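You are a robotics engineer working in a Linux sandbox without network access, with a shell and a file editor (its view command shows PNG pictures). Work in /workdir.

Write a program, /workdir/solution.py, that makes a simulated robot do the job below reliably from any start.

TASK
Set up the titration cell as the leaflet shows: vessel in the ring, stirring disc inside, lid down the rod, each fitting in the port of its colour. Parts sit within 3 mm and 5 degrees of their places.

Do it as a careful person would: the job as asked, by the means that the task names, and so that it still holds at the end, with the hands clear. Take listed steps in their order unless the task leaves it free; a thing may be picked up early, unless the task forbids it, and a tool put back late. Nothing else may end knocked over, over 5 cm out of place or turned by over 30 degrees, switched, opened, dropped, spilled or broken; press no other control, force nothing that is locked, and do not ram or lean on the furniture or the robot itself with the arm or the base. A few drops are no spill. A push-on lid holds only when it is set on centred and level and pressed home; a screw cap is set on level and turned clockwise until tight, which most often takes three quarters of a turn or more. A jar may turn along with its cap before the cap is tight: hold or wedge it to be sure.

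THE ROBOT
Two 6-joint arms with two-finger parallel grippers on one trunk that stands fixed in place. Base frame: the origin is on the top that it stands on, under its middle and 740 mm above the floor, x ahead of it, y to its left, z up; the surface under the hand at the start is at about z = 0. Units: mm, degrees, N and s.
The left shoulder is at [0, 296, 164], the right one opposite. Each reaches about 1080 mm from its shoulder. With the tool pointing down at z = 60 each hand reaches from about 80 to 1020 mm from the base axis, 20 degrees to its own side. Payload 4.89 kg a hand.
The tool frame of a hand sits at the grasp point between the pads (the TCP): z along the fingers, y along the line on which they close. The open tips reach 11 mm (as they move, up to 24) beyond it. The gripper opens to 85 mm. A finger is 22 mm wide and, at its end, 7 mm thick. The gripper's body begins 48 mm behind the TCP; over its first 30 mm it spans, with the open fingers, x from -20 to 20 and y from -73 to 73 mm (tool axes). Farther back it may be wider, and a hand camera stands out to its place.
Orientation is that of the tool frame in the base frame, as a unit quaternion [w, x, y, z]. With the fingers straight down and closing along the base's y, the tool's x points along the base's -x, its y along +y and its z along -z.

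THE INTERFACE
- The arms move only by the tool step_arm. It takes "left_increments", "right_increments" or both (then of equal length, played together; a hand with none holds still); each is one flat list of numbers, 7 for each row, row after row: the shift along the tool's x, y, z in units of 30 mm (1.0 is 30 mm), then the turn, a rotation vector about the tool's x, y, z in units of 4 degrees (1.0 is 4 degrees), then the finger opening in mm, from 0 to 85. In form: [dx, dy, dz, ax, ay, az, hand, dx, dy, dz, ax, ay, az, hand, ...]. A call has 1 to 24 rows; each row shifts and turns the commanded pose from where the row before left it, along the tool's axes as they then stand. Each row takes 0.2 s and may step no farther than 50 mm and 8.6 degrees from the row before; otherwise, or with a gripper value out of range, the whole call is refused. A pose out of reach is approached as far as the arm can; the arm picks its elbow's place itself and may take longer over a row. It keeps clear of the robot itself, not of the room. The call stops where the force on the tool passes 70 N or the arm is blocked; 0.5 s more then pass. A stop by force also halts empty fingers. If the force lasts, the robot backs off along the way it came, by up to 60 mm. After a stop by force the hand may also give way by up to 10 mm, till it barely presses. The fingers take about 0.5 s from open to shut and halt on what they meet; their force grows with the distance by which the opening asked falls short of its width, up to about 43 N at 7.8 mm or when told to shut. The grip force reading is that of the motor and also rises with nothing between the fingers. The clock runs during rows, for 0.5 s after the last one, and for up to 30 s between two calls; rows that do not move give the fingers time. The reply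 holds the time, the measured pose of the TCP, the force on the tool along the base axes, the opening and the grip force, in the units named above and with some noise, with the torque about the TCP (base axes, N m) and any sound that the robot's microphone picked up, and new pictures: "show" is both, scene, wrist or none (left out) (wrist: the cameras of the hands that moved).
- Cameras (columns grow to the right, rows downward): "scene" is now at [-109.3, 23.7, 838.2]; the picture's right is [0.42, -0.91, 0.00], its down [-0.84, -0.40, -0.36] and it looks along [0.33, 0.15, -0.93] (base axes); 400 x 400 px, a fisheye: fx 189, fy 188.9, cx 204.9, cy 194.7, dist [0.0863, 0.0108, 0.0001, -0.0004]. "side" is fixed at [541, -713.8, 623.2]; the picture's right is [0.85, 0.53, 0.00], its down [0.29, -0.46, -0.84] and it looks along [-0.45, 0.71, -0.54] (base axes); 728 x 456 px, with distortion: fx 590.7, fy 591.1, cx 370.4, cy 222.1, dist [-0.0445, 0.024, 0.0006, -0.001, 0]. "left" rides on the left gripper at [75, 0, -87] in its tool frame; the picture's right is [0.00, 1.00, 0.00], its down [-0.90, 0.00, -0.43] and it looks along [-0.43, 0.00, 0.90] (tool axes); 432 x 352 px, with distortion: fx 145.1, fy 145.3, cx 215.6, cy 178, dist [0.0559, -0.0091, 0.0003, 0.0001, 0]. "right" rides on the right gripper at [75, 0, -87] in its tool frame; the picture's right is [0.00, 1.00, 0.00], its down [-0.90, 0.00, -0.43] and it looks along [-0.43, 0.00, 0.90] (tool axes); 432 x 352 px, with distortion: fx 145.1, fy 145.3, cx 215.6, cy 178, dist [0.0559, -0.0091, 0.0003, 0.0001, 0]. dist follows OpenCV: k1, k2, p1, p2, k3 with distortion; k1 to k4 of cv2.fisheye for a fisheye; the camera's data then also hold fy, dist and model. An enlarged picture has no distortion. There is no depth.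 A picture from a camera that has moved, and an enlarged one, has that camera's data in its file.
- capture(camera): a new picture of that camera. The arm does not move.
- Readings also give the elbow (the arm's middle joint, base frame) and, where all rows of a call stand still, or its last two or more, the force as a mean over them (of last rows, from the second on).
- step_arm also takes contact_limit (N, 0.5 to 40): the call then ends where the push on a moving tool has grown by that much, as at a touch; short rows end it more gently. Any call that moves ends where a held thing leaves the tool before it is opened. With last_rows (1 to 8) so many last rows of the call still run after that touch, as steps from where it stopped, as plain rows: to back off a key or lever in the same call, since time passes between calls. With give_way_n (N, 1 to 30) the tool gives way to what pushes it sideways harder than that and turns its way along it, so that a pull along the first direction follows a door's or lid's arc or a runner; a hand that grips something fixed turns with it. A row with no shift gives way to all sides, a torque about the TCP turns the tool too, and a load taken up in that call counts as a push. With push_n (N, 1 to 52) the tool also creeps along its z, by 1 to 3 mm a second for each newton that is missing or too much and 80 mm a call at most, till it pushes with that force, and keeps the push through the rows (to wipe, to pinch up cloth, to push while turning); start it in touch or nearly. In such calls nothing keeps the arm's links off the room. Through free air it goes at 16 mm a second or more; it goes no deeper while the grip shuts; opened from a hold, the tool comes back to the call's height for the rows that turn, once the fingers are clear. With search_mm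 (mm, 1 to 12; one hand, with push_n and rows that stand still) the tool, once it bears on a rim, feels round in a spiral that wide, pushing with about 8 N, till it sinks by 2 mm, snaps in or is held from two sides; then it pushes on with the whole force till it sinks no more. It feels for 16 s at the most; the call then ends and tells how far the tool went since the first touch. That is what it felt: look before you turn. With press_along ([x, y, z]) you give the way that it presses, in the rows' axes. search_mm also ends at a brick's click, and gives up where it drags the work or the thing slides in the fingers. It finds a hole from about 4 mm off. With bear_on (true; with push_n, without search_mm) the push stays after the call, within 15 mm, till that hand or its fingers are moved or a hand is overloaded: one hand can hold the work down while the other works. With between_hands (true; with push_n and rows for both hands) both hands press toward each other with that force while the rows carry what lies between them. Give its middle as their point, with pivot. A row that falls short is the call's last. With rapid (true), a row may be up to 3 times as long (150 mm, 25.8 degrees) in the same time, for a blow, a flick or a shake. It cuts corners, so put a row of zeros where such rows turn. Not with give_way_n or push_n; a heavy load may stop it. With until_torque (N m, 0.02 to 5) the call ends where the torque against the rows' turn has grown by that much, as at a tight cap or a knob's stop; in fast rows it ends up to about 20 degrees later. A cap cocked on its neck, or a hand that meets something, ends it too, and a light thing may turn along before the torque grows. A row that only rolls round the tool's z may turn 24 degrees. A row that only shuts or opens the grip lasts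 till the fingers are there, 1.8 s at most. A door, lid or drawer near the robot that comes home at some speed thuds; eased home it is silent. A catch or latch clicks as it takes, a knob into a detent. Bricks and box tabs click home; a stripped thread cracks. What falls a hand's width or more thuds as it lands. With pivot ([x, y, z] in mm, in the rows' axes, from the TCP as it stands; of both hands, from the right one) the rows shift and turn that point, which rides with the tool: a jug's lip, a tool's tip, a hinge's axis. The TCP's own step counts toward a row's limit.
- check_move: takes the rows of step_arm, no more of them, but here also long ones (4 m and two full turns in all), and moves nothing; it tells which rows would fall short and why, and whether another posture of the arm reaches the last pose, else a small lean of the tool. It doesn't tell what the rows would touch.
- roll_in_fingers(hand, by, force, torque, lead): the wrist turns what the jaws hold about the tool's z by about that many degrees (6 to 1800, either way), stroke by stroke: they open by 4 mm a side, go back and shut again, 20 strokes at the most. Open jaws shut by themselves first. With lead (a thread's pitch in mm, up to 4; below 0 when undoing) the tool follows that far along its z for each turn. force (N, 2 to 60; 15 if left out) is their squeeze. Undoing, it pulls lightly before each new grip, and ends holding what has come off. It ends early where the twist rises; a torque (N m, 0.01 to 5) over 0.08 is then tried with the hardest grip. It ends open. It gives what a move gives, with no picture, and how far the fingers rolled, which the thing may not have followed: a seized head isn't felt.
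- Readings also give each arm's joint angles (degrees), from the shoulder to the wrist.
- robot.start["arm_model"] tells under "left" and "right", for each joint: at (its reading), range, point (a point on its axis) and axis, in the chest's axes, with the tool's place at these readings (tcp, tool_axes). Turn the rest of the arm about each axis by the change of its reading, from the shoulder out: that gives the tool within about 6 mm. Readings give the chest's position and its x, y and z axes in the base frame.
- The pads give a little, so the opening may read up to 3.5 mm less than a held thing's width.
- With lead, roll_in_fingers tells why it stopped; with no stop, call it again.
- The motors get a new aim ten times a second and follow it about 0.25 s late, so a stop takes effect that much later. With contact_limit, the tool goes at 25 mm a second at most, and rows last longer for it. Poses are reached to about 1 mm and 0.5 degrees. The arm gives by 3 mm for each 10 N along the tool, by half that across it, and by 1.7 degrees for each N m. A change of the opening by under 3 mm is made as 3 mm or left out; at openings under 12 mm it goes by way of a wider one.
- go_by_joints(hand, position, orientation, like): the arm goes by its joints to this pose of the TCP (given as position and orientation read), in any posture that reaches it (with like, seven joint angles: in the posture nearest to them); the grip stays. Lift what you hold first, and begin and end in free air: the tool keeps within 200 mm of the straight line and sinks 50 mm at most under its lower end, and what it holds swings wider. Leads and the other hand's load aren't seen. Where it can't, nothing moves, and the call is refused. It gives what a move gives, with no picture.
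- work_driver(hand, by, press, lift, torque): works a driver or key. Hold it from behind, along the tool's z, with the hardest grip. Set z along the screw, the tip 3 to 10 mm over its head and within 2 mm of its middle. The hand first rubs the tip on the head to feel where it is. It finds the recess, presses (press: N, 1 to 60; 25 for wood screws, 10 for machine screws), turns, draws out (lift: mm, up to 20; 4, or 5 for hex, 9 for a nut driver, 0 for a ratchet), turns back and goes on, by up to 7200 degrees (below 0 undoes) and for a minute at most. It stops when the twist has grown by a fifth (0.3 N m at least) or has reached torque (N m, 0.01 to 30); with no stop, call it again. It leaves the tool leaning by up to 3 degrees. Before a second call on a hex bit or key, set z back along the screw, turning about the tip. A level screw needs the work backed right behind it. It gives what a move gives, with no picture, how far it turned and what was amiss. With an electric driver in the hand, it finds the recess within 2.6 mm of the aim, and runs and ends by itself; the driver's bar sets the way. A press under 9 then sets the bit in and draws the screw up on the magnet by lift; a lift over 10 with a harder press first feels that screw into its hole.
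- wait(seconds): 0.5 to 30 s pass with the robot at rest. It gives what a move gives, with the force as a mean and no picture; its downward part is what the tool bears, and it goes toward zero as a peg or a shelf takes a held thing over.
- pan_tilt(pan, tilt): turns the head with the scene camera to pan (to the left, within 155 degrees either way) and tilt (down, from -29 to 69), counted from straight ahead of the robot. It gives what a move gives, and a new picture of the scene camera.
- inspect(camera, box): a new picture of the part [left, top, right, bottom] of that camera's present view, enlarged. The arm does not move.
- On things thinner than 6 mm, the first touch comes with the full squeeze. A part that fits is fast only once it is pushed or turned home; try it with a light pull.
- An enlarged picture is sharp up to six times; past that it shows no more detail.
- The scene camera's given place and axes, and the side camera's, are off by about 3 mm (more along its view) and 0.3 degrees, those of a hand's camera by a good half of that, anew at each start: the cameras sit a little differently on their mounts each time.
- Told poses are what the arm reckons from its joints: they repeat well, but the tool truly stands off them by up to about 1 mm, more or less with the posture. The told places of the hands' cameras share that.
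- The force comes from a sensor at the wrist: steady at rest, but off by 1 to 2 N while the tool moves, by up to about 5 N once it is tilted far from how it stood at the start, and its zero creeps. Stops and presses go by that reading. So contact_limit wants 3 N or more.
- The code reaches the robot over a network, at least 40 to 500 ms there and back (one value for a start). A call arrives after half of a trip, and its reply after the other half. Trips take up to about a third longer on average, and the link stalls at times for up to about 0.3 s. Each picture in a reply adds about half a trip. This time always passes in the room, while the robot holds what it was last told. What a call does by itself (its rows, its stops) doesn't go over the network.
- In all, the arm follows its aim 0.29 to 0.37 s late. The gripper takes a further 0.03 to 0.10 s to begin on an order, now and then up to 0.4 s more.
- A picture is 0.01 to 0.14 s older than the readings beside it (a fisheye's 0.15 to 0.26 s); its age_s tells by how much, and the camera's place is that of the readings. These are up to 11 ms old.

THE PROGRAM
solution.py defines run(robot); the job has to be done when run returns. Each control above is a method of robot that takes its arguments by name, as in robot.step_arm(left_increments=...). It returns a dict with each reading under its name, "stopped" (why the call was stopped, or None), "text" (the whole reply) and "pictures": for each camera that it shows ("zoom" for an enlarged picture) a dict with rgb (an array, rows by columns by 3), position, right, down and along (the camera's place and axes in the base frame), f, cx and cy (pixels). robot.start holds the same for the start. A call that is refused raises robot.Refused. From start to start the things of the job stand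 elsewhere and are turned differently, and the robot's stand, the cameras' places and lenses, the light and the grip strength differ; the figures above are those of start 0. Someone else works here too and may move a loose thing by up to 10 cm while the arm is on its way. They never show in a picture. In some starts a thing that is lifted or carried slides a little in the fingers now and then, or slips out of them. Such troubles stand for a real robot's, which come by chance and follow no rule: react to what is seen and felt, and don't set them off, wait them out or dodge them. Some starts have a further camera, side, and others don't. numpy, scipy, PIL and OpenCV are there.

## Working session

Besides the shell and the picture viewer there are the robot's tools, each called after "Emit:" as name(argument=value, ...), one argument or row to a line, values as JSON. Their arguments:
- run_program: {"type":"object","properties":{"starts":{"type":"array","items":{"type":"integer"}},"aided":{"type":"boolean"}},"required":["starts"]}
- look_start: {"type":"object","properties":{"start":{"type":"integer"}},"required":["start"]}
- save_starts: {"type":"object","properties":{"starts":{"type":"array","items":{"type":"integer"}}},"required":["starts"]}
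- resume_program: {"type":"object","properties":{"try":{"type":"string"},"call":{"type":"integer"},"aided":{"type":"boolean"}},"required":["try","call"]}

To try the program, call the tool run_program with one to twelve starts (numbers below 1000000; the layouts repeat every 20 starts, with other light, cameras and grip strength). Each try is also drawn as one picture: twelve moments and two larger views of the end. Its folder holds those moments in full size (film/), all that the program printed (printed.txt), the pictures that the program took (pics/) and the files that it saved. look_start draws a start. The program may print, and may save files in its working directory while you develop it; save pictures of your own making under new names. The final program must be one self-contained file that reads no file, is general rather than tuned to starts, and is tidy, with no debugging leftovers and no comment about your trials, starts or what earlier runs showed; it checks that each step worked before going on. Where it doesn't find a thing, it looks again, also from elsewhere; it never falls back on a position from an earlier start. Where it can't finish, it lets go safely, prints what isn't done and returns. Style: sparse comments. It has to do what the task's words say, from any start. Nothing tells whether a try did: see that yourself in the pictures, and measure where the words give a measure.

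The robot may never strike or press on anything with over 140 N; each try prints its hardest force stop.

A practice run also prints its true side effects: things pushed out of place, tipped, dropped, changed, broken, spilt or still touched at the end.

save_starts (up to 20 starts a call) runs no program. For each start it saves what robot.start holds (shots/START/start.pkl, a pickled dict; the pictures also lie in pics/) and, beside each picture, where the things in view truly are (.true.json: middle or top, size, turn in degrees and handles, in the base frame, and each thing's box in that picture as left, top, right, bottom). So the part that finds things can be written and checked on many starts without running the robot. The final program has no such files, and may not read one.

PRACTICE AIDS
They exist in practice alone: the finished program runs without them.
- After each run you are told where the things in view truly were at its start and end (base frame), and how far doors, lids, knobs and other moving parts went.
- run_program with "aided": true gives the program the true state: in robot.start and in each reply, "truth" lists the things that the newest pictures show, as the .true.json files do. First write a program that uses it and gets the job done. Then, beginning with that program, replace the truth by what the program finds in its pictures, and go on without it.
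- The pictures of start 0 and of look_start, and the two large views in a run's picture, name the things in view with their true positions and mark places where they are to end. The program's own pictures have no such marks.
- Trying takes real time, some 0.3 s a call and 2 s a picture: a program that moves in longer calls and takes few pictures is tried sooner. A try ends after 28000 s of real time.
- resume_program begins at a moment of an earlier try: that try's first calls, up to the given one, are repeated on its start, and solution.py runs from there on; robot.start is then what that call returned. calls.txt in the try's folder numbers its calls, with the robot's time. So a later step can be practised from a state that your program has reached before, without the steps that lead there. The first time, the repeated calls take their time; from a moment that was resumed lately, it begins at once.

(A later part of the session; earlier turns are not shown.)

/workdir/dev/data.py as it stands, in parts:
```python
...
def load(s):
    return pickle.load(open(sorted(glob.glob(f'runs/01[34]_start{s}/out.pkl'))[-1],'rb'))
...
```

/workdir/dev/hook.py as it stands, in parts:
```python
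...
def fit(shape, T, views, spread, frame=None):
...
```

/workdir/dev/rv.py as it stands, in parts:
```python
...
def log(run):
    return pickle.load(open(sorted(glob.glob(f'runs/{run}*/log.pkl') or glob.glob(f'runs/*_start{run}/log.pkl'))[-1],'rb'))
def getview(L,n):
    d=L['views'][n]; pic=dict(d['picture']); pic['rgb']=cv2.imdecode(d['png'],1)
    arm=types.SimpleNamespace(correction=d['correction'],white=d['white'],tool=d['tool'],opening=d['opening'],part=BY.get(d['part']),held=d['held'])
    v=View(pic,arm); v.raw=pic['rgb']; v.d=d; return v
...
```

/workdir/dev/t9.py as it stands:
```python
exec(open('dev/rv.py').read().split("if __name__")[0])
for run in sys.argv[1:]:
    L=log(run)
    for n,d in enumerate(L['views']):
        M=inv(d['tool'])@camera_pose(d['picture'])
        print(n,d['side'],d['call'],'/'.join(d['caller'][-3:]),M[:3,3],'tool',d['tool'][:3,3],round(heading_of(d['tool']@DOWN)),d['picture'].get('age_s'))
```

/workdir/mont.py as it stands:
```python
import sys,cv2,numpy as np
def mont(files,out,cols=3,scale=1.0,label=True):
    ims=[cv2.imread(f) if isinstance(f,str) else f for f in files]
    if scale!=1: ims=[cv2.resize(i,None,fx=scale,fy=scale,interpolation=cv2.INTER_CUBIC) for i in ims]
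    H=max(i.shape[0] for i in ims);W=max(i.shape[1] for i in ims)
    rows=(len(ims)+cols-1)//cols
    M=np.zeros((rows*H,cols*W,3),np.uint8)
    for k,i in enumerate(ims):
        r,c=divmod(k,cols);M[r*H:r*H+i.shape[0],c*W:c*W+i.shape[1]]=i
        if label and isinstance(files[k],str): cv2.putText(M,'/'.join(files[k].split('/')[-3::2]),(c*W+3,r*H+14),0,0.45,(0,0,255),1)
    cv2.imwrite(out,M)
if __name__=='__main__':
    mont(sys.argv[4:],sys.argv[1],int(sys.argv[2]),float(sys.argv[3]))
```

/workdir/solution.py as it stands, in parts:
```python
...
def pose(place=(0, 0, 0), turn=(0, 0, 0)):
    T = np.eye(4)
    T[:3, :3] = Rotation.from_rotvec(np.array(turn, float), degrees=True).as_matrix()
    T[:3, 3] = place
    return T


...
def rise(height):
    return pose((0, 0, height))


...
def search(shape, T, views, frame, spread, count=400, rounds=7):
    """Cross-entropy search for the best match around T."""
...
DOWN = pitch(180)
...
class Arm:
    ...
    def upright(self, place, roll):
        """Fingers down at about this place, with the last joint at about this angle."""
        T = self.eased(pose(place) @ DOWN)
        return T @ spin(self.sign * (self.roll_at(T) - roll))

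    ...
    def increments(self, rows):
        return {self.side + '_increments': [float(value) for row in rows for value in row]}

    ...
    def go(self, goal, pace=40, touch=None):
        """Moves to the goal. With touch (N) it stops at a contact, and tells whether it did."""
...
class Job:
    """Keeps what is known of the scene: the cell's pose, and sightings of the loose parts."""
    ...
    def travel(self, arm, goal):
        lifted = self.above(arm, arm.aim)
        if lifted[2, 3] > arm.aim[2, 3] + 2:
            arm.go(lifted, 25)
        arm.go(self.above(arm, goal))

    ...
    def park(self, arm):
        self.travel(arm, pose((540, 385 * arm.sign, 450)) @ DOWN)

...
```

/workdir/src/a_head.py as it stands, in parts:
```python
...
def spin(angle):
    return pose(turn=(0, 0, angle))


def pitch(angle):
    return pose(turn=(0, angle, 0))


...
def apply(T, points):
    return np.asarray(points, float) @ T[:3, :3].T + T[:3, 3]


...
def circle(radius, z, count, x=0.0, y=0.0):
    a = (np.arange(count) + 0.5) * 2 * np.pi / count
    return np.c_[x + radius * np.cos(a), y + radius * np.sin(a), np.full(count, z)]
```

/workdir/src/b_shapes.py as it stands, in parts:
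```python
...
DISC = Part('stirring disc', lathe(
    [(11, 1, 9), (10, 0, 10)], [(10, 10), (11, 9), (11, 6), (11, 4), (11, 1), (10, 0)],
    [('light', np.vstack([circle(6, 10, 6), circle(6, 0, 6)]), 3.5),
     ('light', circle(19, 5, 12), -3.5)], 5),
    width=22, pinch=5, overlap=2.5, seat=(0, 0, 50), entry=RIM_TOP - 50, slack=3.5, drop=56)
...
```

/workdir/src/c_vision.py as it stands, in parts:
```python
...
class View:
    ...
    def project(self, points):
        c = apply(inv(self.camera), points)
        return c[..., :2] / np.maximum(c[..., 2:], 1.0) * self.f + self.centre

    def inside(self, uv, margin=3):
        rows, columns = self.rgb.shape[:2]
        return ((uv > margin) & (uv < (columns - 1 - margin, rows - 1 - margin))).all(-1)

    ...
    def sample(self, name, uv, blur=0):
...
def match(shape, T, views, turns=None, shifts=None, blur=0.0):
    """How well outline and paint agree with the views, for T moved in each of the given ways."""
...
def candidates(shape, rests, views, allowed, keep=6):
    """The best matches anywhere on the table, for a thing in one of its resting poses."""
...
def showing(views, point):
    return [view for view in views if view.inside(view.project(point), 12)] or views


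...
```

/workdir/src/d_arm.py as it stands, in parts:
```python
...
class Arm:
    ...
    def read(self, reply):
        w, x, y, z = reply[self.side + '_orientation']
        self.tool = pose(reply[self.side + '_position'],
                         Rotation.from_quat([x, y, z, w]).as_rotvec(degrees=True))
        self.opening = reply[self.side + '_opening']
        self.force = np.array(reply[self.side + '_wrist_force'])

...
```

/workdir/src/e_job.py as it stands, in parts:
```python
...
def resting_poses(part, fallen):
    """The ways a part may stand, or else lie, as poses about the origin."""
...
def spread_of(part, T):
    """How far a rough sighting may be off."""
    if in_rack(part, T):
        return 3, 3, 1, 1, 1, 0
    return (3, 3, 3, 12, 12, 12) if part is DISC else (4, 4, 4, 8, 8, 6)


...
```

View /workdir/v/a.png

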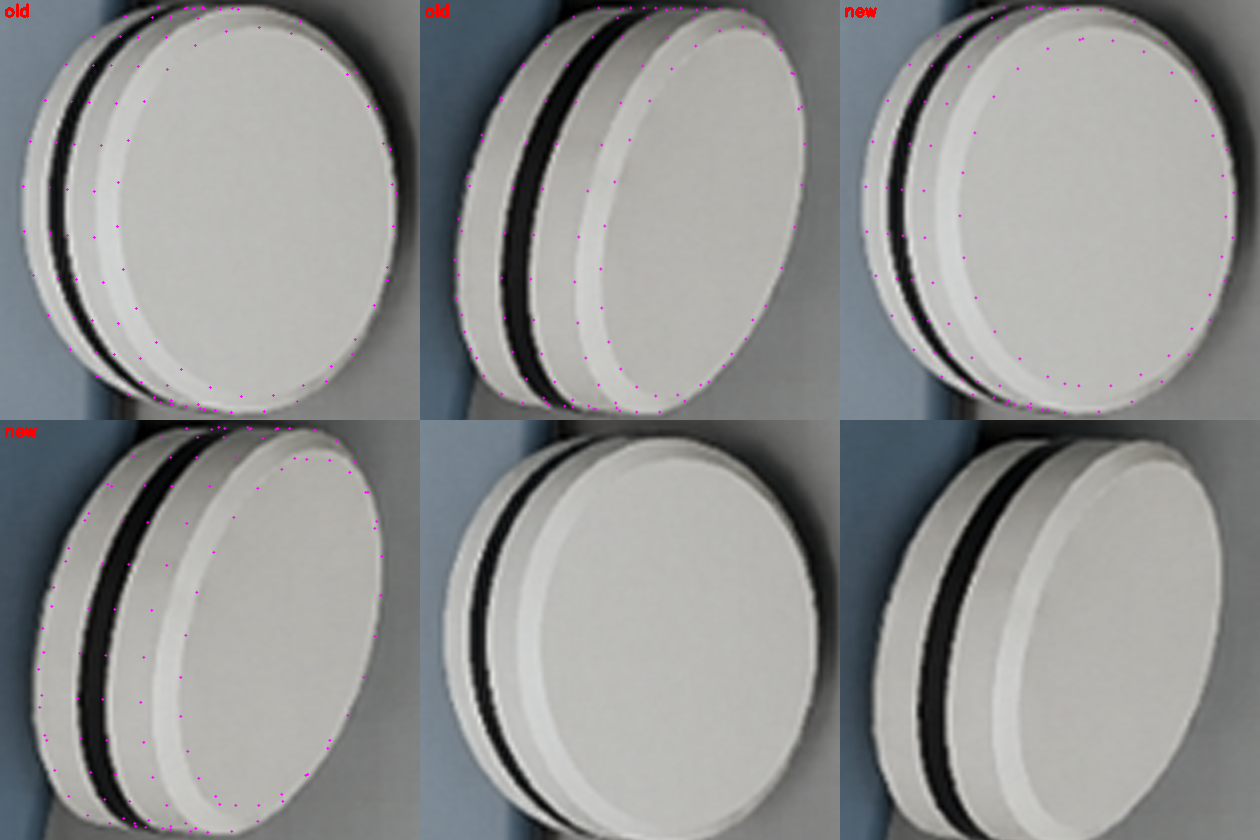

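```bash
cd /workdir && grep -v "  fit#" runs/025_start0/printed.txt | cut -c1-200 | sed -n 10,70p; python dev/t9.py 025_start0 | sed -n 57,90p | cut -c1-130; tail -42 runs/025_start0/calls.txt | cut -c1-60 | paste - - - 
```

```text
[ 54    91] lower vessel left -0.1 xy [0.7 0.8] F [-0.2, 1.2, -0.2] (0.0s)
[ 55    92]       truth titration vessel base [273. -48.  86.] -125.0 0
[ 61    99] offset_from_seat vessel [-0.7  2.3 -1.3  1.   0.5  0. ] g0.82 #44 (0.3s)
[ 77   114] scan stirring disc False [220.2 -10.1  13.4] g0.40 [207.6 -49.7  13.5] g0.33 (6.5s)
[ 77   114] scan lid False [249.7  99.6  26.9] g0.89 [327.5 104.7  26.3] g0.13 (3.4s)
[ 85   133] scan stirring disc True [220.2 -10.1  13.4] g0.40 [207.6 -49.7  13.5] g0.33 (6.4s)
[105   160] scan stirring disc False [170.8 224.4  10.6] g0.58 [166.2 192.8  10.2] g0.40 (9.4s)
[113   179] scan stirring disc True [170.8 224.4  10.6] g0.58 [166.2 192.8  10.2] g0.40 (8.3s)
[133   207] scan stirring disc False [ 283.8 -343.9    7.3] g0.51 [355.1 -40.9  10.2] g0.17 (10.9s)
[141   228] scan stirring disc True [ 283.8 -343.9    7.3] g0.51 [355.1 -40.9  10.2] g0.17 (10.7s)
[160   271] calibrate right [1.83, 1.22, -1.78, -0.02, 0.05, -0.01] cell [272.5 -47.9   0.   -0.    0.  -95.4] (0.5s)
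[168   280] scan stirring disc False [ 242.8 -278.8    7.9] g0.47 [ 539.3 -183.7   14.3] g0.24 (7.0s)
[176   296] scan stirring disc True [ 242.8 -278.8    7.9] g0.47 [ 539.3 -183.7   14.3] g0.24 (6.5s)
stirring disc: it is not to be found
[190   325]       truth titration cell leaflet base [600.  10. 133.] -84.0 0
[201   335] scan stirring disc False [207.1 -47.8  13.4] g0.43 [210.6 -25.4  12.9] g0.34 (6.8s)
[201   335] scan lid False [249.8  99.6  27.4] g0.89 [349.2 201.4  12.3] g0.13 (3.2s)
[209   354] scan stirring disc True [207.1 -47.8  13.4] g0.43 [210.6 -25.4  12.9] g0.34 (6.8s)
[229   381] scan stirring disc False [207.9 -52.8  12.1] g0.67 [171.2 225.2  12.1] g0.62 (9.0s)
[237   399] scan stirring disc True [207.9 -52.8  12.1] g0.67 [171.2 225.2  12.1] g0.62 (8.8s)
[257   430] scan stirring disc False [ 290.7 -336.7   13. ] g0.27 [356.  -39.1  11.2] g0.18 (9.9s)
[265   450] scan stirring disc True [ 290.7 -336.7   13. ] g0.27 [356.  -39.1  11.2] g0.18 (10.4s)
[282   483] scan stirring disc False [ 540.6 -217.7   16.5] g0.27 [538.6 -72.1  11.6] g0.26 (7.2s)
[290   499] scan stirring disc True [ 540.6 -217.7   16.5] g0.27 [538.6 -72.1  11.6] g0.26 (6.3s)
stirring disc: it is not to be found
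[315   534] scan stirring disc False [210.1 -29.3  12.6] g0.38 [207.6 -53.1  13.7] g0.31 (6.8s)
[315   534] scan lid False [249.8  99.4  26.7] g0.89 [351.2 148.3  25.7] g0.13 (3.7s)
[323   553] scan stirring disc True [210.1 -29.3  12.6] g0.38 [207.6 -53.1  13.7] g0.31 (7.4s)
[343   581] scan stirring disc False [206.4 -60.9  16.4] g0.64 [170.8 223.8  10.4] g0.59 (9.4s)
[351   600] scan stirring disc True [206.4 -60.9  16.4] g0.64 [170.8 223.8  10.4] g0.59 (9.1s)
[371   631] scan stirring disc False [ 283.7 -343.8    7.6] g0.48 [356.7 -44.2   8.9] g0.13 (10.5s)
[379   652] scan stirring disc True [ 283.7 -343.8    7.6] g0.48 [356.7 -44.2   8.9] g0.13 (10.2s)
[396   685] scan stirring disc False [ 542.9 -217.5   13.9] g0.36 [539.8 -71.9  12.7] g0.25 (6.5s)
[404   700] scan stirring disc True [ 542.9 -217.5   13.9] g0.36 [539.8 -71.9  12.7] g0.25 (6.4s)
stirring disc: it is not to be found
[429   736] scan stirring disc False [536.  223.4  13.7] g0.26 [210.5 -24.7  12.8] g0.26 (6.1s)
[429   736] scan lid False [249.6  99.7  26.9] g0.89 [348.6 202.5  10.9] g0.12 (2.8s)
[437   753] scan stirring disc True [536.  223.4  13.7] g0.26 [210.5 -24.7  12.8] g0.26 (6.1s)
[457   782] scan stirring disc False [206.9 -59.3  14.6] g0.66 [210.1 -29.6  10.9] g0.64 (8.3s)
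[465   799] scan stirring disc True [206.9 -59.3  14.6] g0.66 [210.1 -29.6  10.9] g0.64 (8.3s)
[485   828] scan stirring disc False [ 291.9 -333.7   12.5] g0.29 [356.9 -43.9  11. ] g0.19 (10.8s)
[493   849] scan stirring disc True [ 291.9 -333.7   12.5] g0.29 [356.9 -43.9  11. ] g0.19 (10.6s)
[510   882] scan stirring disc False [ 540.  -217.5   13.9] g0.42 [203.9 -69.3  14.2] g0.28 (7.4s)
[518   900] scan stirring disc True [ 540.  -217.5   13.9] g0.42 [203.9 -69.3  14.2] g0.28 (7.1s)
stirring disc: it is not to be found
[543   939] scan stirring disc False [210.3 -25.3  12.4] g0.33 [539.7 226.8  11.7] g0.23 (7.6s)
[543   939] scan lid False [249.5  99.8  27. ] g0.89 [349.3 200.9  12.3] g0.13 (3.9s)
[551   962] scan stirring disc True [210.3 -25.3  12.4] g0.33 [539.7 226.8  11.7] g0.23 (7.5s)
[571   992] scan stirring disc False [207.2 -57.8  13.6] g0.65 [170.9 223.4  11.9] g0.57 (9.3s)
[579  1011] scan stirring disc True [207.2 -57.8  13.6] g0.65 [170.9 223.4  11.9] g0.57 (9.4s)
[599  1042] scan stirring disc False [353.7 -43.7  11.8] g0.36 [ 290.1 -338.5   13.7] g0.22 (10.4s)
[607  1062] scan stirring disc True [353.7 -43.7  11.8] g0.36 [ 290.1 -338.5   13.7] g0.22 (10.8s)
[624  1097] scan stirring disc False [ 542.7 -218.3   16.9] g0.32 [204.  -68.3  12.2] g0.27 (6.9s)
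[632  1114] scan stirring disc True [ 542.7 -218.3   16.9] g0.32 [204.  -68.3  12.2] g0.27 (6.7s)
stirring disc: it is not to be found
[657  1152] scan stirring disc False [210.5 -25.3  12.6] g0.33 [207.6 -50.3  13.3] g0.31 (6.9s)
[657  1152] scan lid False [249.8  99.6  26.8] g0.89 [327.6 104.5  26.1] g0.13 (3.3s)
[665  1171] scan stirring disc True [210.5 -25.3  12.6] g0.33 [207.6 -50.3  13.3] g0.31 (6.4s)
[685  1198] scan stirring disc False [207.3 -56.8  13.9] g0.67 [171.1 223.5  12.1] g0.55 (8.8s)
[693  1217] scan stirring disc True [207.3 -56.8  13.9] g0.67 [171.1 223.5  12.1] g0.55 (9.0s)
[713  1248] scan stirring disc False [353.8 -42.5  11.7] g0.40 [635.3 -18.3  12.2] g0.18 (10.2s)
56 left 133 locate/part_guesses/survey [ 75.13  -0.05 -87.19] tool [ 429.8 -199.9  329.6] 0 0.039
57 left 135 locate/look/view [ 75.18  -0.07 -87.16] tool [ 337.6 -317.5  199.1] -64 0.039
58 left 137 locate/look/view [ 74.89   0.12 -86.99] tool [ 229.7 -369.1  199.6] -64 0.025
59 left 139 locate/look/view [ 75.04  -0.05 -86.87] tool [400.9   1.8 198.6] -43 0.042
60 left 141 locate/look/view [ 75.25   0.11 -86.92] tool [319.1 -86.7 198.9] -43 0.028
61 left 143 locate/look/view [ 75.06  -0.04 -86.9 ] tool [ 337.8 -316.5  199.3] -64 0.024
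62 left 145 locate/look/view [ 74.97  -0.   -87.1 ] tool [ 229.7 -369.4  198.7] -64 0.024
63 left 147 locate/look/view [ 74.66  -0.11 -86.97] tool [400.3   1.9 199. ] -43 0.021
64 left 149 locate/look/view [ 74.91   0.19 -87.05] tool [318.5 -86.3 199. ] -43 0.021
65 right 154 new/calibrate/view [ 75.12  -0.01 -86.7 ] tool [272.4 -47.3 200.6] 177 0.036
66 right 156 new/calibrate/view [ 74.75  -0.01 -87.  ] tool [271.9 -47.8 249.9] 87 0.046
67 right 158 new/calibrate/view [ 75.03  -0.25 -86.95] tool [272.3 -47.3 200.8] -3 0.046
68 right 160 new/calibrate/view [ 74.92  -0.09 -86.89] tool [272.5 -47.2 250.1] -93 0.022
69 right 162 locate/part_guesses/survey [ 75.02  -0.04 -87.02] tool [330.5   9.8 330.1] 0 0.052
70 right 164 locate/part_guesses/survey [ 74.8  -0.  -87. ] tool [ 330.  -109.8  330. ] 0 0.052
71 right 166 locate/part_guesses/survey [ 74.99  -0.   -86.77] tool [ 328.9 -230.1  329.9] 0 0.029
72 right 168 locate/part_guesses/survey [ 74.98   0.08 -87.2 ] tool [ 331.  -341.3  330.2] 0 0.039
73 right 170 locate/look/view [ 75.09  -0.31 -86.67] tool [ 255.4 -212.8  199.4] 3 0.022
74 right 172 locate/look/view [ 75.01  -0.1  -87.15] tool [ 262.3 -332.7  198.3] 3 0.031
75 right 174 locate/look/view [ 75.04  -0.44 -86.94] tool [ 527.4 -119.8  198.6] 12 0.041
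76 right 176 locate/look/view [ 74.66   0.26 -87.2 ] tool [ 552.9 -237.7  198.7] 12 0.041
77 right 178 locate/look/view [ 74.97  -0.   -87.01] tool [ 256.4 -213.   198.2] 3 0.021
78 right 180 locate/look/view [ 75.22  -0.02 -87.1 ] tool [ 261.8 -331.8  198.6] 3 0.021
79 right 182 locate/look/view [ 75.18   0.15 -87.18] tool [ 527.7 -119.5  198.6] 13 0.024
80 right 184 locate/look/view [ 74.9    0.16 -87.09] tool [ 552.6 -236.9  198.9] 13 0.044
81 right 186 locate/look/view [ 74.74   0.09 -87.02] tool [ 255.4 -212.5  198. ] 3 0.05
82 right 188 locate/look/view [ 74.85  -0.26 -86.99] tool [ 261.5 -331.2  198.5] 3 0.027
83 left 191 locate/look/view [ 74.84   0.14 -87.15] tool [ 580.  -134.3  198.9] -41 0.05
84 left 193 locate/look/view [ 74.95   0.17 -86.99] tool [ 500.2 -224.   199. ] -41 0.04
85 left 195 locate/part_guesses/survey [ 75.05   0.05 -86.95] tool [330.2  -9.5 330.2] 0 0.027
86 left 197 locate/part_guesses/survey [ 74.83  -0.2  -86.8 ] tool [330.1 110.  329.7] 0 0.037
87 left 199 locate/part_guesses/survey [ 74.77  -0.37 -87.  ] tool [330.5 229.7 329.9] 0 0.037
88 left 201 locate/part_guesses/survey [ 75.07  -0.37 -87.  ] tool [331.9 341.8 330.4] 0 0.046
89 left 203 locate/look/view [ 75.28   0.22 -87.09] tool [274.5 -16.  197.7] -56 0.033
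812 1409.6 s step_arm	813 1409.7 s inspect	814 1411.2 s step_arm
815 1411.3 s inspect	816 1413.9 s step_arm	817 1413.9 s inspect
818 1415.5 s step_arm	819 1416.3 s step_arm	820 1418.6 s step_arm
821 1418.8 s inspect	822 1420.6 s step_arm	823 1420.7 s inspect
824 1423.3 s step_arm	825 1423.4 s inspect	826 1424.9 s step_arm
827 1425.8 s step_arm	828 1428.1 s step_arm	829 1428.1 s inspect
830 1429.9 s step_arm	831 1430.0 s inspect	832 1432.6 s step_arm
833 1432.7 s inspect	834 1434.0 s step_arm	835 1434.9 s step_arm
836 1437.2 s step_arm	837 1437.2 s inspect	838 1438.8 s step_arm
839 1438.8 s inspect	840 1441.4 s step_arm	841 1441.5 s inspect
842 1443.0 s step_arm	843 1443.9 s step_arm	844 1446.2 s step_arm
845 1446.3 s inspect	846 1447.8 s step_arm	847 1447.9 s inspect
848 1450.7 s step_arm	849 1450.8 s inspect	850 1452.3 s step_arm
851 1453.2 s step_arm	852 1457.9 s step_arm	853 1459.0 s step_arm
```

```bash
cd /workdir && grep -v "  fit#" runs/025_start0/printed.txt | cut -c1-220 | sed -n 71,100p; python dev/t9.py 025_start0 | tail -32 | cut -c1-130
```

```text
[718  1266]       truth titration cell leaflet base [677.  29. 137.] -91.0 9
[720  1267]       truth titration cell leaflet base [656.  29. 133.] -91.0 0
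[721  1267] scan stirring disc True [353.8 -42.5  11.7] g0.40 [635.3 -18.3  12.2] g0.18 (10.0s)
[726  1286]       truth titration cell leaflet base [677.  30. 136.] -91.0 8
[728  1287]       truth titration cell leaflet base [658.  29. 133.] -91.0 0
[738  1300] scan stirring disc False [ 242.7 -278.7    8.9] g0.46 [ 270.9 -327.9    4. ] g0.24 (6.5s)
[746  1314] scan stirring disc True [ 242.7 -278.7    8.9] g0.46 [ 270.9 -327.9    4. ] g0.24 (7.3s)
stirring disc: it is not to be found
[771  1350] scan stirring disc False [227.5 -17.7   6.7] g0.24 [ 265.3 -196.9   12.7] g0.23 (7.3s)
[771  1350] scan lid False [249.6  99.6  27.3] g0.89 [349.1 201.3  12.6] g0.13 (3.5s)
stirring disc: the left arm did not get where it was going
stirring disc: the left arm did not get where it was going
stirring disc: the left arm did not get where it was going
stirring disc: the left arm did not get where it was going
stirring disc: the left arm did not get where it was going
stirring disc: the left arm did not get where it was going
stirring disc: the left arm did not get where it was going
stirring disc: the left arm did not get where it was going
stirring disc: the left arm did not get where it was going
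stirring disc: the left arm did not get where it was going
Not done: stirring disc, lid, septum plug, dosing tip, platinum electrode, drying tube
views 399 cpu 529
367 left 769 locate/part_guesses/survey [ 75.22  -0.12 -87.15] tool [330.1 230.2 329.6] 0 0.045
368 left 771 locate/part_guesses/survey [ 75.12  -0.12 -87.25] tool [331.2 341.2 329.8] 0 0.022
369 left 773 locate/look/view [ 74.66  -0.17 -87.02] tool [275.4  18.1 198.3] -52 0.028
370 left 775 locate/look/view [ 74.93   0.36 -87.05] tool [180.  -54.7 198.2] -53 0.038
371 left 777 locate/look/view [ 74.96   0.03 -87.22] tool [ 323.4 -165.2  198.4] -59 0.034
372 left 781 locate/look/view [ 75.2    0.05 -86.98] tool [276.3  18.6 199.2] -53 0.037
373 left 783 locate/look/view [ 75.08   0.04 -86.98] tool [180.  -54.6 199.4] -53 0.037
374 left 785 locate/look/view [ 74.81   0.07 -86.99] tool [ 323.2 -165.9  198.8] -59 0.034
375 left 789 locate/look/view [ 75.11  -0.06 -86.95] tool [274.6  18.4 198.4] -53 0.047
376 left 791 locate/look/view [ 74.93  -0.22 -86.99] tool [179.3 -54.1 198.4] -53 0.047
377 left 793 locate/look/view [ 75.36   0.07 -86.78] tool [ 322.  -165.   199.2] -59 0.04
378 left 797 locate/look/view [ 74.95   0.11 -87.05] tool [274.8  18.2 199.2] -53 0.03
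379 left 799 locate/look/view [ 75.05  -0.09 -87.08] tool [179.1 -54.5 199.2] -53 0.04
380 left 801 locate/look/view [ 74.93  -0.03 -86.98] tool [ 322.2 -164.7  198.7] -59 0.023
381 left 805 locate/look/view [ 74.96   0.2  -86.98] tool [275.2  18.5 198.4] -53 0.036
382 left 807 locate/look/view [ 75.08   0.34 -87.05] tool [179.2 -54.2 198.6] -53 0.046
383 left 809 locate/look/view [ 75.14   0.15 -86.95] tool [ 322.3 -165.8  198.6] -59 0.026
384 left 813 locate/look/view [ 74.62  -0.17 -87.05] tool [274.4  18.2 197.7] -53 0.052
385 left 815 locate/look/view [ 74.66   0.21 -86.78] tool [179.5 -53.8 198.8] -53 0.039
386 left 817 locate/look/view [ 75.15   0.09 -87.18] tool [ 322.9 -165.1  198.4] -59 0.022
387 left 821 locate/look/view [ 74.93  -0.23 -87.15] tool [275.6  18.4 199. ] -53 0.042
388 left 823 locate/look/view [ 75.21   0.08 -87.05] tool [179.5 -54.4 199.1] -53 0.028
389 left 825 locate/look/view [ 74.96   0.25 -86.95] tool [ 322.3 -164.7  198.5] -59 0.052
390 left 829 locate/look/view [ 74.97  -0.46 -87.08] tool [274.7  18.7 199.6] -52 0.031
391 left 831 locate/look/view [ 75.02  -0.15 -86.78] tool [179.2 -54.6 199.5] -52 0.028
392 left 833 locate/look/view [ 75.11   0.44 -86.97] tool [ 321.6 -165.7  198.5] -60 0.051
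393 left 837 locate/look/view [ 75.01  -0.53 -86.85] tool [274.1  19.2 199.3] -52 0.031
394 left 839 locate/look/view [ 75.2   -0.09 -87.25] tool [178.2 -55.  198.8] -52 0.031
395 left 841 locate/look/view [ 74.89  -0.12 -86.98] tool [ 322.1 -165.4  199. ] -59 0.047
396 left 845 locate/look/view [ 75.33   0.01 -86.95] tool [273.7  17.9 199. ] -52 0.027
397 left 847 locate/look/view [ 74.86   0.44 -87.08] tool [178.9 -54.9 199.3] -52 0.037
398 left 849 locate/look/view [ 74.72  -0.09 -87.12] tool [ 322.1 -165.2  199.3] -59 0.044
```

```bash
cd /workdir && cat src/*.py > solution.py && cat >> solution.py <<'E'

import re
def run(robot):
    job = Job(robot)
    for arm in (job.left, job.right):
        arm.go(rise(max(0, 330 - arm.aim[2, 3])) @ arm.aim)
    for arm, other in ((job.left, job.right), (job.right, job.left)):
        job.park(other)
        arm.swing_limit = 80
        job.travel(arm, pose((330, 0, 330)) @ DOWN)
        for z in (330, 199, 120):
            for roll in (0, 120, -120):
                if z == 330 and roll: continue
                print(arm.side, 'z', z, 'roll', roll)
                for x in (100, 150, 200, 250, 300):
                    out = []
                    for y in (50, -50, -120, -180, -230, -290, -360):
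                        T = arm.upright((x, y * arm.sign, z), roll)
                        path = (arm.aim, rise(330 - z) @ T, T)
                        rows = [row for a, b in zip(path, path[1:]) for row in arm.rows(a, b, 200, 60)]
                        t = robot.check_move(**arm.increments(rows))['text']
                        if 'every row is in reach' in t: out.append('ok')
                        else:
                            m = re.search(r'\(row \d+: (.*?); short by ([\d.]+)', t)
                            out.append((m.group(1)[-14:] + ':' + m.group(2)) if m else t[:60])
                    print('  ', x, out)
        if arm is job.right: break
E
```

```text
(no output)
```

Emit:
run_program(
  starts=[0],
)

```text
start 0: the program ran to its end; ended at 50 s after 496 calls; force stops 0; side effects: none; picture: runs/026_start0/film.png
truly, at the start (base frame, mm): titration stand middle [287.0, -49.0, 80.0], turned -96.0 degrees; titration vessel middle [302.0, 262.0, 48.0], turned -74.0 degrees; stirring disc middle [234.0, 328.0, 11.0], turned 167.0 degrees; cell lid middle [272.0, 139.0, 22.0], turned 152.0 degrees; septum plug middle [275.0, -266.0, 76.0], turned -76.0 degrees; dosing tip middle [254.0, -185.0, 61.0], turned -76.0 degrees; platinum electrode middle [285.0, -307.0, 69.0], turned -76.0 degrees; drying tube middle [264.0, -226.0, 102.0], turned -76.0 degrees; titration cell leaflet middle [546.0, 41.0, 133.0], turned -89.0 degrees; lens wipe box middle [590.0, -510.0, 35.0], turned -97.0 degrees; fitting holder middle [265.0, -247.0, 37.0], turned -76.0 degrees; cell parts holder middle [246.0, 212.0, 4.0], turned -98.0 degrees
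truly, at the end (base frame, mm): titration stand middle [287.0, -49.0, 80.0], turned -96.0 degrees; titration vessel middle [302.0, 262.0, 48.0], turned -74.0 degrees; stirring disc middle [234.0, 328.0, 11.0], turned 167.0 degrees; cell lid middle [272.0, 139.0, 22.0], turned 152.0 degrees; septum plug middle [275.0, -266.0, 76.0], turned -76.0 degrees; dosing tip middle [254.0, -185.0, 61.0], turned -76.0 degrees; platinum electrode middle [285.0, -307.0, 69.0], turned -76.0 degrees; drying tube middle [264.0, -226.0, 102.0], turned -76.0 degrees; titration cell leaflet middle [546.0, 41.0, 133.0], turned -89.0 degrees; fitting holder middle [265.0, -247.0, 37.0], turned -76.0 degrees; cell parts holder middle [246.0, 212.0, 4.0], turned -98.0 degrees
the other arm:7.0']
   300 ['ok', 'ok', 'ok', 'ok', 'ok', 'ok', 'ok']
right z 199 roll 120
   100 ['ok', 'ok', 'ok', ' the other arm:49.0', ' the other arm:89.0', ' the other arm:134.0', ' the other arm:46.0']
   150 ['ok', 'ok', 'ok', ' the other arm:23.0', ' the other arm:61.0', ' the other arm:101.0', ' the other arm:15.0']
   200 ['ok', 'ok', 'ok', 'ok', ' the other arm:127.0', ' the other arm:34.0', ' the other arm:78.0']
   250 ['ok', 'ok', 'ok', 'ok', 'ok', 'ok', ' the other arm:7.0']
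   300 ['ok', 'ok', 'ok', 'ok', 'ok', 'ok', 'ok']
right z 199 roll -120
   100 ['ok', 'ok', 'ok', ' the other arm:49.0', ' the other arm:7.0', ' the other arm:38.0', ' the other arm:70.0']
   150 ['ok', 'ok', 'ok', ' the other arm:18.0', ' the other arm:52.0', ' the other arm:88.0', ' the other arm:29.0']
   200 ['ok', 'ok', 'ok', 'ok', ' the other arm:126.0', ' the other arm:33.0', ' the other arm:78.0']
   250 ['ok', 'ok', 'ok', 'ok', 'ok', 'ok', ' the other arm:8.0']
   300 ['ok', 'ok', 'ok', 'ok', 'ok', 'ok', 'ok']
right z 120 roll 0
   100 ['ok', 'ok', 'ok', ' the other arm:49.0', ' the other arm:89.0', ' the other arm:131.0', ' the other arm:34.0']
   150 ['ok', 'ok', 'ok', ' the other arm:18.0', ' the other arm:52.0', ' the other arm:88.0', ' the other arm:130.0']
   200 ['ok', 'ok', 'ok', ' the other arm:80.0', ' the other arm:102.0', ' the other arm:34.0', ' the other arm:78.0']
   250 ['ok', 'ok', 'ok', 'ok', 'ok', 'ok', ' the other arm:7.0']
   300 ['ok', 'ok', 'ok', 'ok', 'ok', 'ok', 'ok']
right z 120 roll 120
   100 ['ok', 'ok', 'ok', ' the other arm:49.0', ' the other arm:89.0', ' the other arm:134.0', ' the other arm:46.0']
   150 ['ok', 'ok', ' the other arm:19.0', ' the other arm:23.0', ' the other arm:61.0', ' the other arm:101.0', ' the other arm:15.0']
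   200 ['ok', 'ok', 'ok', ' the other arm:60.0', ' the other arm:102.0', ' the other arm:34.0', ' the other arm:78.0']
   250 ['ok', 'ok', 'ok', 'ok', 'ok', 'ok', ' the other arm:7.0']
   300 ['ok', 'ok', 'ok', 'ok', 'ok', 'ok', 'ok']
right z 120 roll -120
   100 ['ok', 'ok', 'ok', ' the other arm:49.0', ' the other arm:7.0', ' the other arm:38.0', ' the other arm:70.0']
   150 ['ok', 'ok', 'ok', ' the other arm:18.0', ' the other arm:52.0', ' the other arm:88.0', ' the other arm:29.0']
   200 ['ok', 'ok', 'ok', 'ok', ' the other arm:101.0', ' the other arm:33.0', ' the other arm:78.0']
   250 ['ok', 'ok', 'ok', 'ok', 'ok', 'ok', ' the other arm:8.0']
   300 ['ok', 'ok', 'ok', 'ok', 'ok', 'ok', 'ok']
```

```bash
cd /workdir && sed -e "s/ the other arm/arm/g" runs/026_start0/printed.txt | head -44; python - <<'E'
import pickle,numpy as np
s=pickle.load(open('shots/0/start.pkl','rb'))
print(s['arm_model']['left'])
E
```

```text
left z 330 roll 0
   100 ['ok', 'ok', 'ok', 'arm:50.0', 'arm:89.0', 'arm:131.0', 'arm:33.0']
   150 ['ok', 'ok', 'ok', 'arm:19.0', 'arm:52.0', 'arm:87.0', 'arm:127.0']
   200 ['ok', 'ok', 'ok', 'ok', 'ok', 'arm:31.0', 'arm:77.0']
   250 ['ok', 'ok', 'ok', 'ok', 'ok', 'ok', 'arm:5.0']
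   300 ['ok', 'ok', 'ok', 'ok', 'ok', 'ok', 'ok']
left z 199 roll 0
   100 ['ok', 'ok', 'ok', 'arm:50.0', 'arm:89.0', 'arm:131.0', 'arm:33.0']
   150 ['ok', 'ok', 'ok', 'arm:19.0', 'arm:52.0', 'arm:87.0', 'arm:127.0']
   200 ['ok', 'ok', 'ok', 'arm:4.0', 'arm:117.0', 'arm:31.0', 'arm:77.0']
   250 ['ok', 'ok', 'ok', 'ok', 'ok', 'ok', 'arm:5.0']
   300 ['ok', 'ok', 'ok', 'ok', 'ok', 'ok', 'ok']
left z 199 roll 120
   100 ['ok', 'ok', 'ok', 'arm:50.0', 'arm:89.0', 'arm:136.0', 'arm:46.0']
   150 ['ok', 'ok', 'ok', 'arm:23.0', 'arm:59.0', 'arm:101.0', 'arm:14.0']
   200 ['ok', 'ok', 'ok', 'ok', 'arm:117.0', 'arm:31.0', 'arm:76.0']
   250 ['ok', 'ok', 'ok', 'ok', 'ok', 'ok', 'arm:5.0']
   300 ['ok', 'ok', 'ok', 'ok', 'ok', 'ok', 'ok']
left z 199 roll -120
   100 ['ok', 'ok', 'ok', 'arm:50.0', 'arm:7.0', 'arm:37.0', 'arm:67.0']
   150 ['ok', 'ok', 'ok', 'arm:18.0', 'arm:52.0', 'arm:86.0', 'arm:27.0']
   200 ['ok', 'ok', 'ok', 'ok', 'arm:124.0', 'arm:31.0', 'arm:76.0']
   250 ['ok', 'ok', 'ok', 'ok', 'ok', 'ok', 'arm:3.0']
   300 ['ok', 'ok', 'ok', 'ok', 'ok', 'ok', 'ok']
left z 120 roll 0
   100 ['ok', 'ok', 'ok', 'arm:50.0', 'arm:89.0', 'arm:131.0', 'arm:33.0']
   150 ['ok', 'ok', 'ok', 'arm:19.0', 'arm:52.0', 'arm:87.0', 'arm:127.0']
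   200 ['ok', 'ok', 'ok', 'arm:83.0', 'arm:93.0', 'arm:31.0', 'arm:77.0']
   250 ['ok', 'ok', 'ok', 'ok', 'ok', 'ok', 'arm:5.0']
   300 ['ok', 'ok', 'ok', 'ok', 'ok', 'ok', 'ok']
left z 120 roll 120
   100 ['ok', 'ok', 'ok', 'arm:50.0', 'arm:89.0', 'arm:136.0', 'arm:46.0']
   150 ['ok', 'ok', 'arm:22.0', 'arm:23.0', 'arm:59.0', 'arm:101.0', 'arm:14.0']
   200 ['ok', 'ok', 'ok', 'arm:61.0', 'arm:93.0', 'arm:31.0', 'arm:76.0']
   250 ['ok', 'ok', 'ok', 'ok', 'ok', 'ok', 'arm:5.0']
   300 ['ok', 'ok', 'ok', 'ok', 'ok', 'ok', 'ok']
left z 120 roll -120
   100 ['ok', 'ok', 'ok', 'arm:50.0', 'arm:7.0', 'arm:37.0', 'arm:67.0']
   150 ['ok', 'ok', 'ok', 'arm:18.0', 'arm:52.0', 'arm:86.0', 'arm:27.0']
   200 ['ok', 'ok', 'ok', 'ok', 'arm:99.0', 'arm:31.0', 'arm:76.0']
   250 ['ok', 'ok', 'ok', 'ok', 'ok', 'ok', 'arm:3.0']
   300 ['ok', 'ok', 'ok', 'ok', 'ok', 'ok', 'ok']
right z 330 roll 0
   100 ['ok', 'ok', 'ok', 'arm:49.0', 'arm:89.0', 'arm:131.0', 'arm:34.0']
{'at': [25.75, 18.1, 0.0, 80.16, 98.24, 89.99, 25.75], 'range': [[-170.0, 170.0], [-95.0, 112.0], [0.0, 0.0], [2.0, 164.0], [-66.0, 273.0], [-170.0, 170.0], [-175.0, 175.0]], 'point': [[60.0, 420.0, 0.0], [0.1, 295.7, 0.0], [0.1, 295.7, 0.0], [175.9, 356.3, 404.0], [525.3, 187.8, 347.7], [470.1, 73.4, 347.7], [560.2, 30.0, 247.7]], 'axis': [[0.0, 0.0, -1.0], [0.4344, 0.9007, 0.0], [0.0, 0.0, 0.0], [0.4344, 0.9007, 0.0], [-0.4344, -0.9007, 0.0], [0.9007, -0.4344, -0.0003], [0.0003, 0.0, 1.0]], 'slides': [False, False, False, False, False, False, False], 'tcp': [560.1, 30.0, 105.6], 'tool_axes': [[-1.0, 0.0, 0.0003], [0.0, 1.0, 0.0], [-0.0003, 0.0, -1.0]]}
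```

View /workdir/runs/026_start0/film.png

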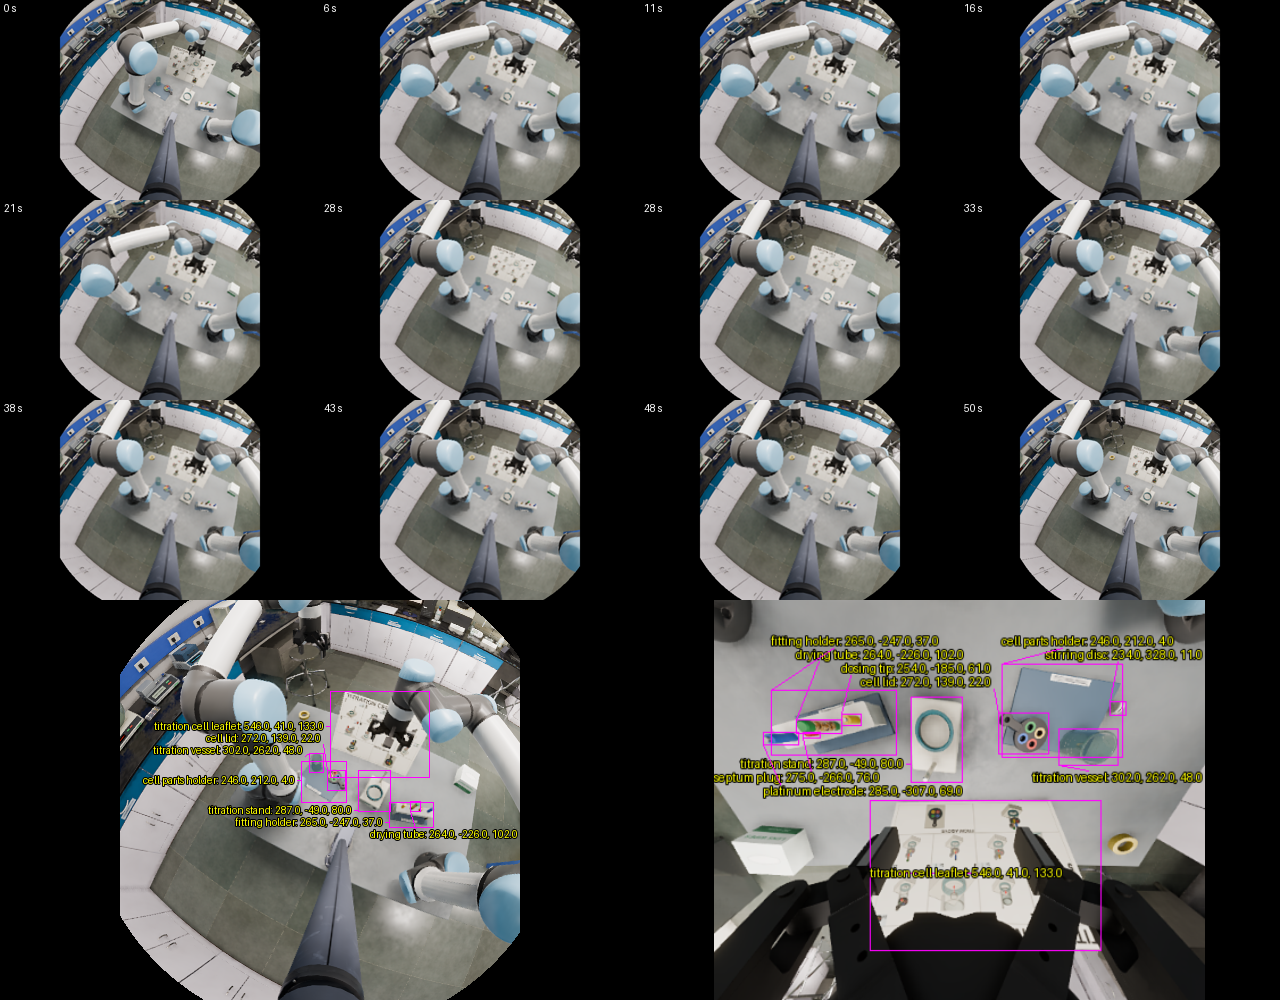

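```bash
cd /workdir && cat > dev/t12.py <<'E'
exec(open('dev/rv.py').read().split("if __name__")[0])
import json,time
def truth(s,name):
    for f in glob.glob(f'shots/{s}/pics/*.true.json')+glob.glob(f'shots/{s}/*.true.json'):
        d=json.load(open(f)); d=d['things'] if isinstance(d,dict) else d
        for t in d:
            if t['name']==name: return t
def surveys():
    for d in sorted(glob.glob('runs/02[1-9]*/log.pkl')+glob.glob('runs/0[3-9]*/log.pkl')):
        run=d.split('/')[1]; L=pickle.load(open(d,'rb'))
        n=[i for i,v in enumerate(L['views']) if v['caller'][-2:]==['part_guesses','survey'] and v['side']=='left'][:4]
        cell=[f['T'] for f in L['fits'] if f['who']=='find_cell']
        if len(n)==4 and cell: yield run,int(run.split('start')[1])%20,[getview(L,i) for i in n],cell[0]
if __name__=='__main__':
  for run,s,V,cell in surveys():
    c=np.array(truth(s,'stirring disc')['centre'],float)
    rests=resting_poses(DISC,False)
    C=candidates(DISC.shape,rests,V,lambda p:norm(p[:,:2]-cell[:2,3],axis=1)>50,keep=12)
    out=[]
    for T in C:
        F,g=fit(DISC.shape,T,showing(V,apply(T,DISC.shape.middle)),spread_of(DISC,T))
        out.append(f"{'*' if norm(apply(T,DISC.shape.middle)-c)<10 else ''}{g:.2f}")
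    print(run,c,out)
    if s==0:
        T=pose(c)@spin(82)@pitch(90)@rise(-5); seen=showing(V,c)
        print(match(DISC.shape,T,seen,blur=1.5),fit(DISC.shape,T,seen,(1,1,1,5,5,5))[1],[match(DISC.shape,T,[v],blur=1.5) for v in seen])
E
python dev/t12.py
```

```text
021_start2 [280. 253.  13.] ['*0.94', '*0.94', '0.34', '0.54', '0.50', '0.26', '0.28', '0.48', '0.19', '0.23', '0.22', '0.21']
022_start18 [312. 312.  13.] ['*0.96', '0.59', '0.59', '0.75', '0.48', '0.40', '0.12', '*0.95', '0.54', '0.41', '0.09', '0.15']
022_start2 [280. 253.  13.] ['*0.93', '*0.93', '0.42', '0.52', '0.51', '0.22', '0.18', '0.58', '0.50', '0.25', '0.06', '0.04']
025_start0 [234. 328.  11.] ['0.23', '0.40', '0.22', '0.43', '0.03', '0.02', '0.19', '0.01', '0.19', '0.20', '*0.29', '0.19']
(array([0.44]), array([0.31])) 0.2955998129023563 [(array([0.4]), array([0.4])), (array([0.43]), array([0.31])), (array([0.49]), array([0.21]))]
025_start1 [299. 222.  13.] ['*0.96', '0.74', '0.64', '0.68', '0.35', '*0.96', '0.13', '0.06', '0.13', '0.27', '0.14', '0.24']
025_start11 [188. 327.  10.] ['*0.79', '0.22', '0.14', '0.07', '0.19', '0.25', '*0.74', '0.17', '0.04', '0.13', '0.05', '0.01']
025_start9 [315. 264.  13.] ['*0.88', '0.05', '0.34', '0.45', '0.25', '0.31', '0.40', '*0.88', '0.09', '0.00', '0.04', '0.12']
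```

```bash
cd /workdir && cat > dev/t13.py <<'E'
exec(open('dev/t12.py').read().replace("if __name__=='__main__':","if 0:"))
def blobs(views,rank=-1,close=3,agg='mean',z=11,R=19):
    X,Y=np.meshgrid(np.arange(60,660,2.5),np.arange(-640,640,2.5))
    P=np.dstack([X,Y,X*0+z]); S=[]
    for v in views:
        v.sample('light',np.zeros((1,1,2)))
        m=cv2.morphologyEx(v.maps['light',0],cv2.MORPH_CLOSE,np.ones((close,close))) if close else v.maps['light',0]
        m=cv2.GaussianBlur(m,(0,0),1)
        f=lambda p: cv2.remap(m,v.project(p).astype(np.float32),None,cv2.INTER_LINEAR)
        top=f(P)
        ring=np.sort([np.roll(top,(round(o[1]/2.5),round(o[0]/2.5)),(0,1)) for o in circle(R,0,16)],0)[rank]
        ok=v.inside(v.project(P),16)
        S.append(np.where(ok,np.clip(top/np.maximum(ring,.05)-1,-.2,.3),np.nan))
    S=np.array(S); n=(~np.isnan(S)).sum(0)
    import warnings; warnings.simplefilter('ignore')
    A={'mean':np.nansum(S,0)/np.maximum(n,2),'med':np.nanmedian(S,0),'min':np.nanmin(S,0)}[agg]
    A=np.where(n>=2,A,-1); A=cv2.GaussianBlur(A.astype(np.float32),(0,0),1)
    out=[]
    for _ in range(5):
        i=np.unravel_index(A.argmax(),A.shape); out.append((P[i],A[i])); A[norm(P-P[i],axis=2)<25]=-1
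    return out
D=list(surveys())
L=log('025_start0')
for ns in (range(25,29),range(37,43),range(51,57)): D.append(('0:%d'%ns[0],0,[getview(L,i) for i in ns],D[3][3]))
for kw in (dict(),dict(rank=-3),dict(close=0),dict(agg='med'),dict(R=22)):
  print(kw)
  for run,s,V,cell in D:
    c=np.array(truth(s,'stirring disc')['centre'],float)
    print('  ',run,[f"{'*' if norm(p-c)<10 else ''}{g:.2f}"+(f"({norm((p-c)[:2]):.0f})" if norm(p-c)<10 else '') for p,g in blobs(V,**kw)])
E
python dev/t13.py
```

```text
{}
   021_start2 ['*0.28(2)', '0.07', '0.04', '0.01', '0.01']
   022_start18 ['*0.29(1)', '0.03', '0.01', '0.01', '0.01']
   022_start2 ['*0.28(2)', '0.06', '0.04', '0.01', '0.01']
   025_start0 ['*0.24(2)', '0.06', '0.05', '0.04', '0.02']
   025_start1 ['*0.29(1)', '0.12', '0.05', '0.01', '0.01']
   025_start11 ['*0.29(2)', '0.04', '0.01', '0.01', '0.01']
   025_start9 ['*0.27(1)', '0.08', '0.03', '0.01', '0.01']
   0:25 ['*0.25(2)', '0.05', '0.05', '0.03', '0.02']
   0:37 ['*0.19(2)', '0.04', '0.03', '0.03', '0.02']
   0:51 ['*0.24(2)', '0.03', '0.02', '0.01', '0.01']
{'rank': -3}
   021_start2 ['*0.29(2)', '0.28', '0.27', '0.03', '0.02']
   022_start18 ['*0.30(1)', '0.28', '0.28', '0.07', '0.03']
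   022_start2 ['*0.29(2)', '0.28', '0.26', '0.04', '0.03']
   025_start0 ['0.26', '0.26', '*0.25(2)', '0.06', '0.03']
   025_start1 ['*0.30(1)', '0.28', '0.26', '0.09', '0.05']
   025_start11 ['*0.30(1)', '0.27', '0.26', '0.05', '0.02']
   025_start9 ['*0.28(1)', '0.27', '0.23', '0.05', '0.04']
   0:25 ['0.27', '0.26', '*0.25(2)', '0.06', '0.03']
   0:37 ['0.27', '0.26', '*0.22(2)', '0.10', '0.09']
   0:51 ['*0.26(1)', '0.25', '0.10', '0.08', '0.07']
{'close': 0}
   021_start2 ['*0.28(2)', '0.07', '0.06', '0.01', '0.01']
   022_start18 ['*0.29(1)', '0.06', '0.03', '0.01', '0.00']
   022_start2 ['*0.28(2)', '0.07', '0.06', '0.01', '0.01']
   025_start0 ['*0.22(2)', '0.07', '0.06', '0.05', '0.02']
   025_start1 ['*0.29(1)', '0.13', '0.07', '0.01', '0.01']
   025_start11 ['*0.30(1)', '0.04', '0.04', '0.01', '0.01']
   025_start9 ['*0.27(1)', '0.08', '0.06', '0.01', '0.01']
   0:25 ['*0.23(2)', '0.06', '0.05', '0.05', '0.02']
   0:37 ['*0.13(2)', '0.07', '0.05', '0.02', '0.02']
   0:51 ['*0.21(2)', '0.04', '0.02', '0.01', '0.01']
{'agg': 'med'}
   021_start2 ['*0.29(2)', '0.07', '0.04', '0.01', '0.01']
   022_start18 ['*0.30(1)', '0.03', '0.01', '0.01', '0.01']
   022_start2 ['*0.29(2)', '0.06', '0.04', '0.01', '0.01']
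   025_start0 ['*0.28(2)', '0.05', '0.04', '0.02', '0.01']
   025_start1 ['*0.30(1)', '0.11', '0.05', '0.01', '0.01']
   025_start11 ['*0.30(2)', '0.02', '0.01', '0.01', '0.01']
   025_start9 ['*0.28(1)', '0.05', '0.03', '0.01', '0.01']
   0:25 ['*0.29(2)', '0.04', '0.04', '0.02', '0.01']
   0:37 ['*0.21(2)', '0.04', '0.03', '0.03', '0.01']
   0:51 ['*0.27(2)', '0.03', '0.02', '0.01', '0.01']
{'R': 22}
   021_start2 ['*0.30(2)', '0.07', '0.06', '0.01', '0.01']
   022_start18 ['*0.30(1)', '0.06', '0.06', '0.02', '0.01']
   022_start2 ['*0.30(2)', '0.07', '0.05', '0.01', '0.01']
   025_start0 ['*0.24(2)', '0.07', '0.06', '0.04', '0.02']
   025_start1 ['*0.30(1)', '0.15', '0.09', '0.03', '0.02']
   025_start11 ['*0.30(3)', '0.06', '0.03', '0.02', '0.01']
   025_start9 ['*0.27(4)', '0.07', '0.06', '0.02', '0.01']
   0:25 ['*0.24(2)', '0.06', '0.06', '0.04', '0.02']
   0:37 ['*0.18(2)', '0.05', '0.04', '0.04', '0.02']
   0:51 ['*0.24(1)', '0.05', '0.04', '0.02', '0.01']
```

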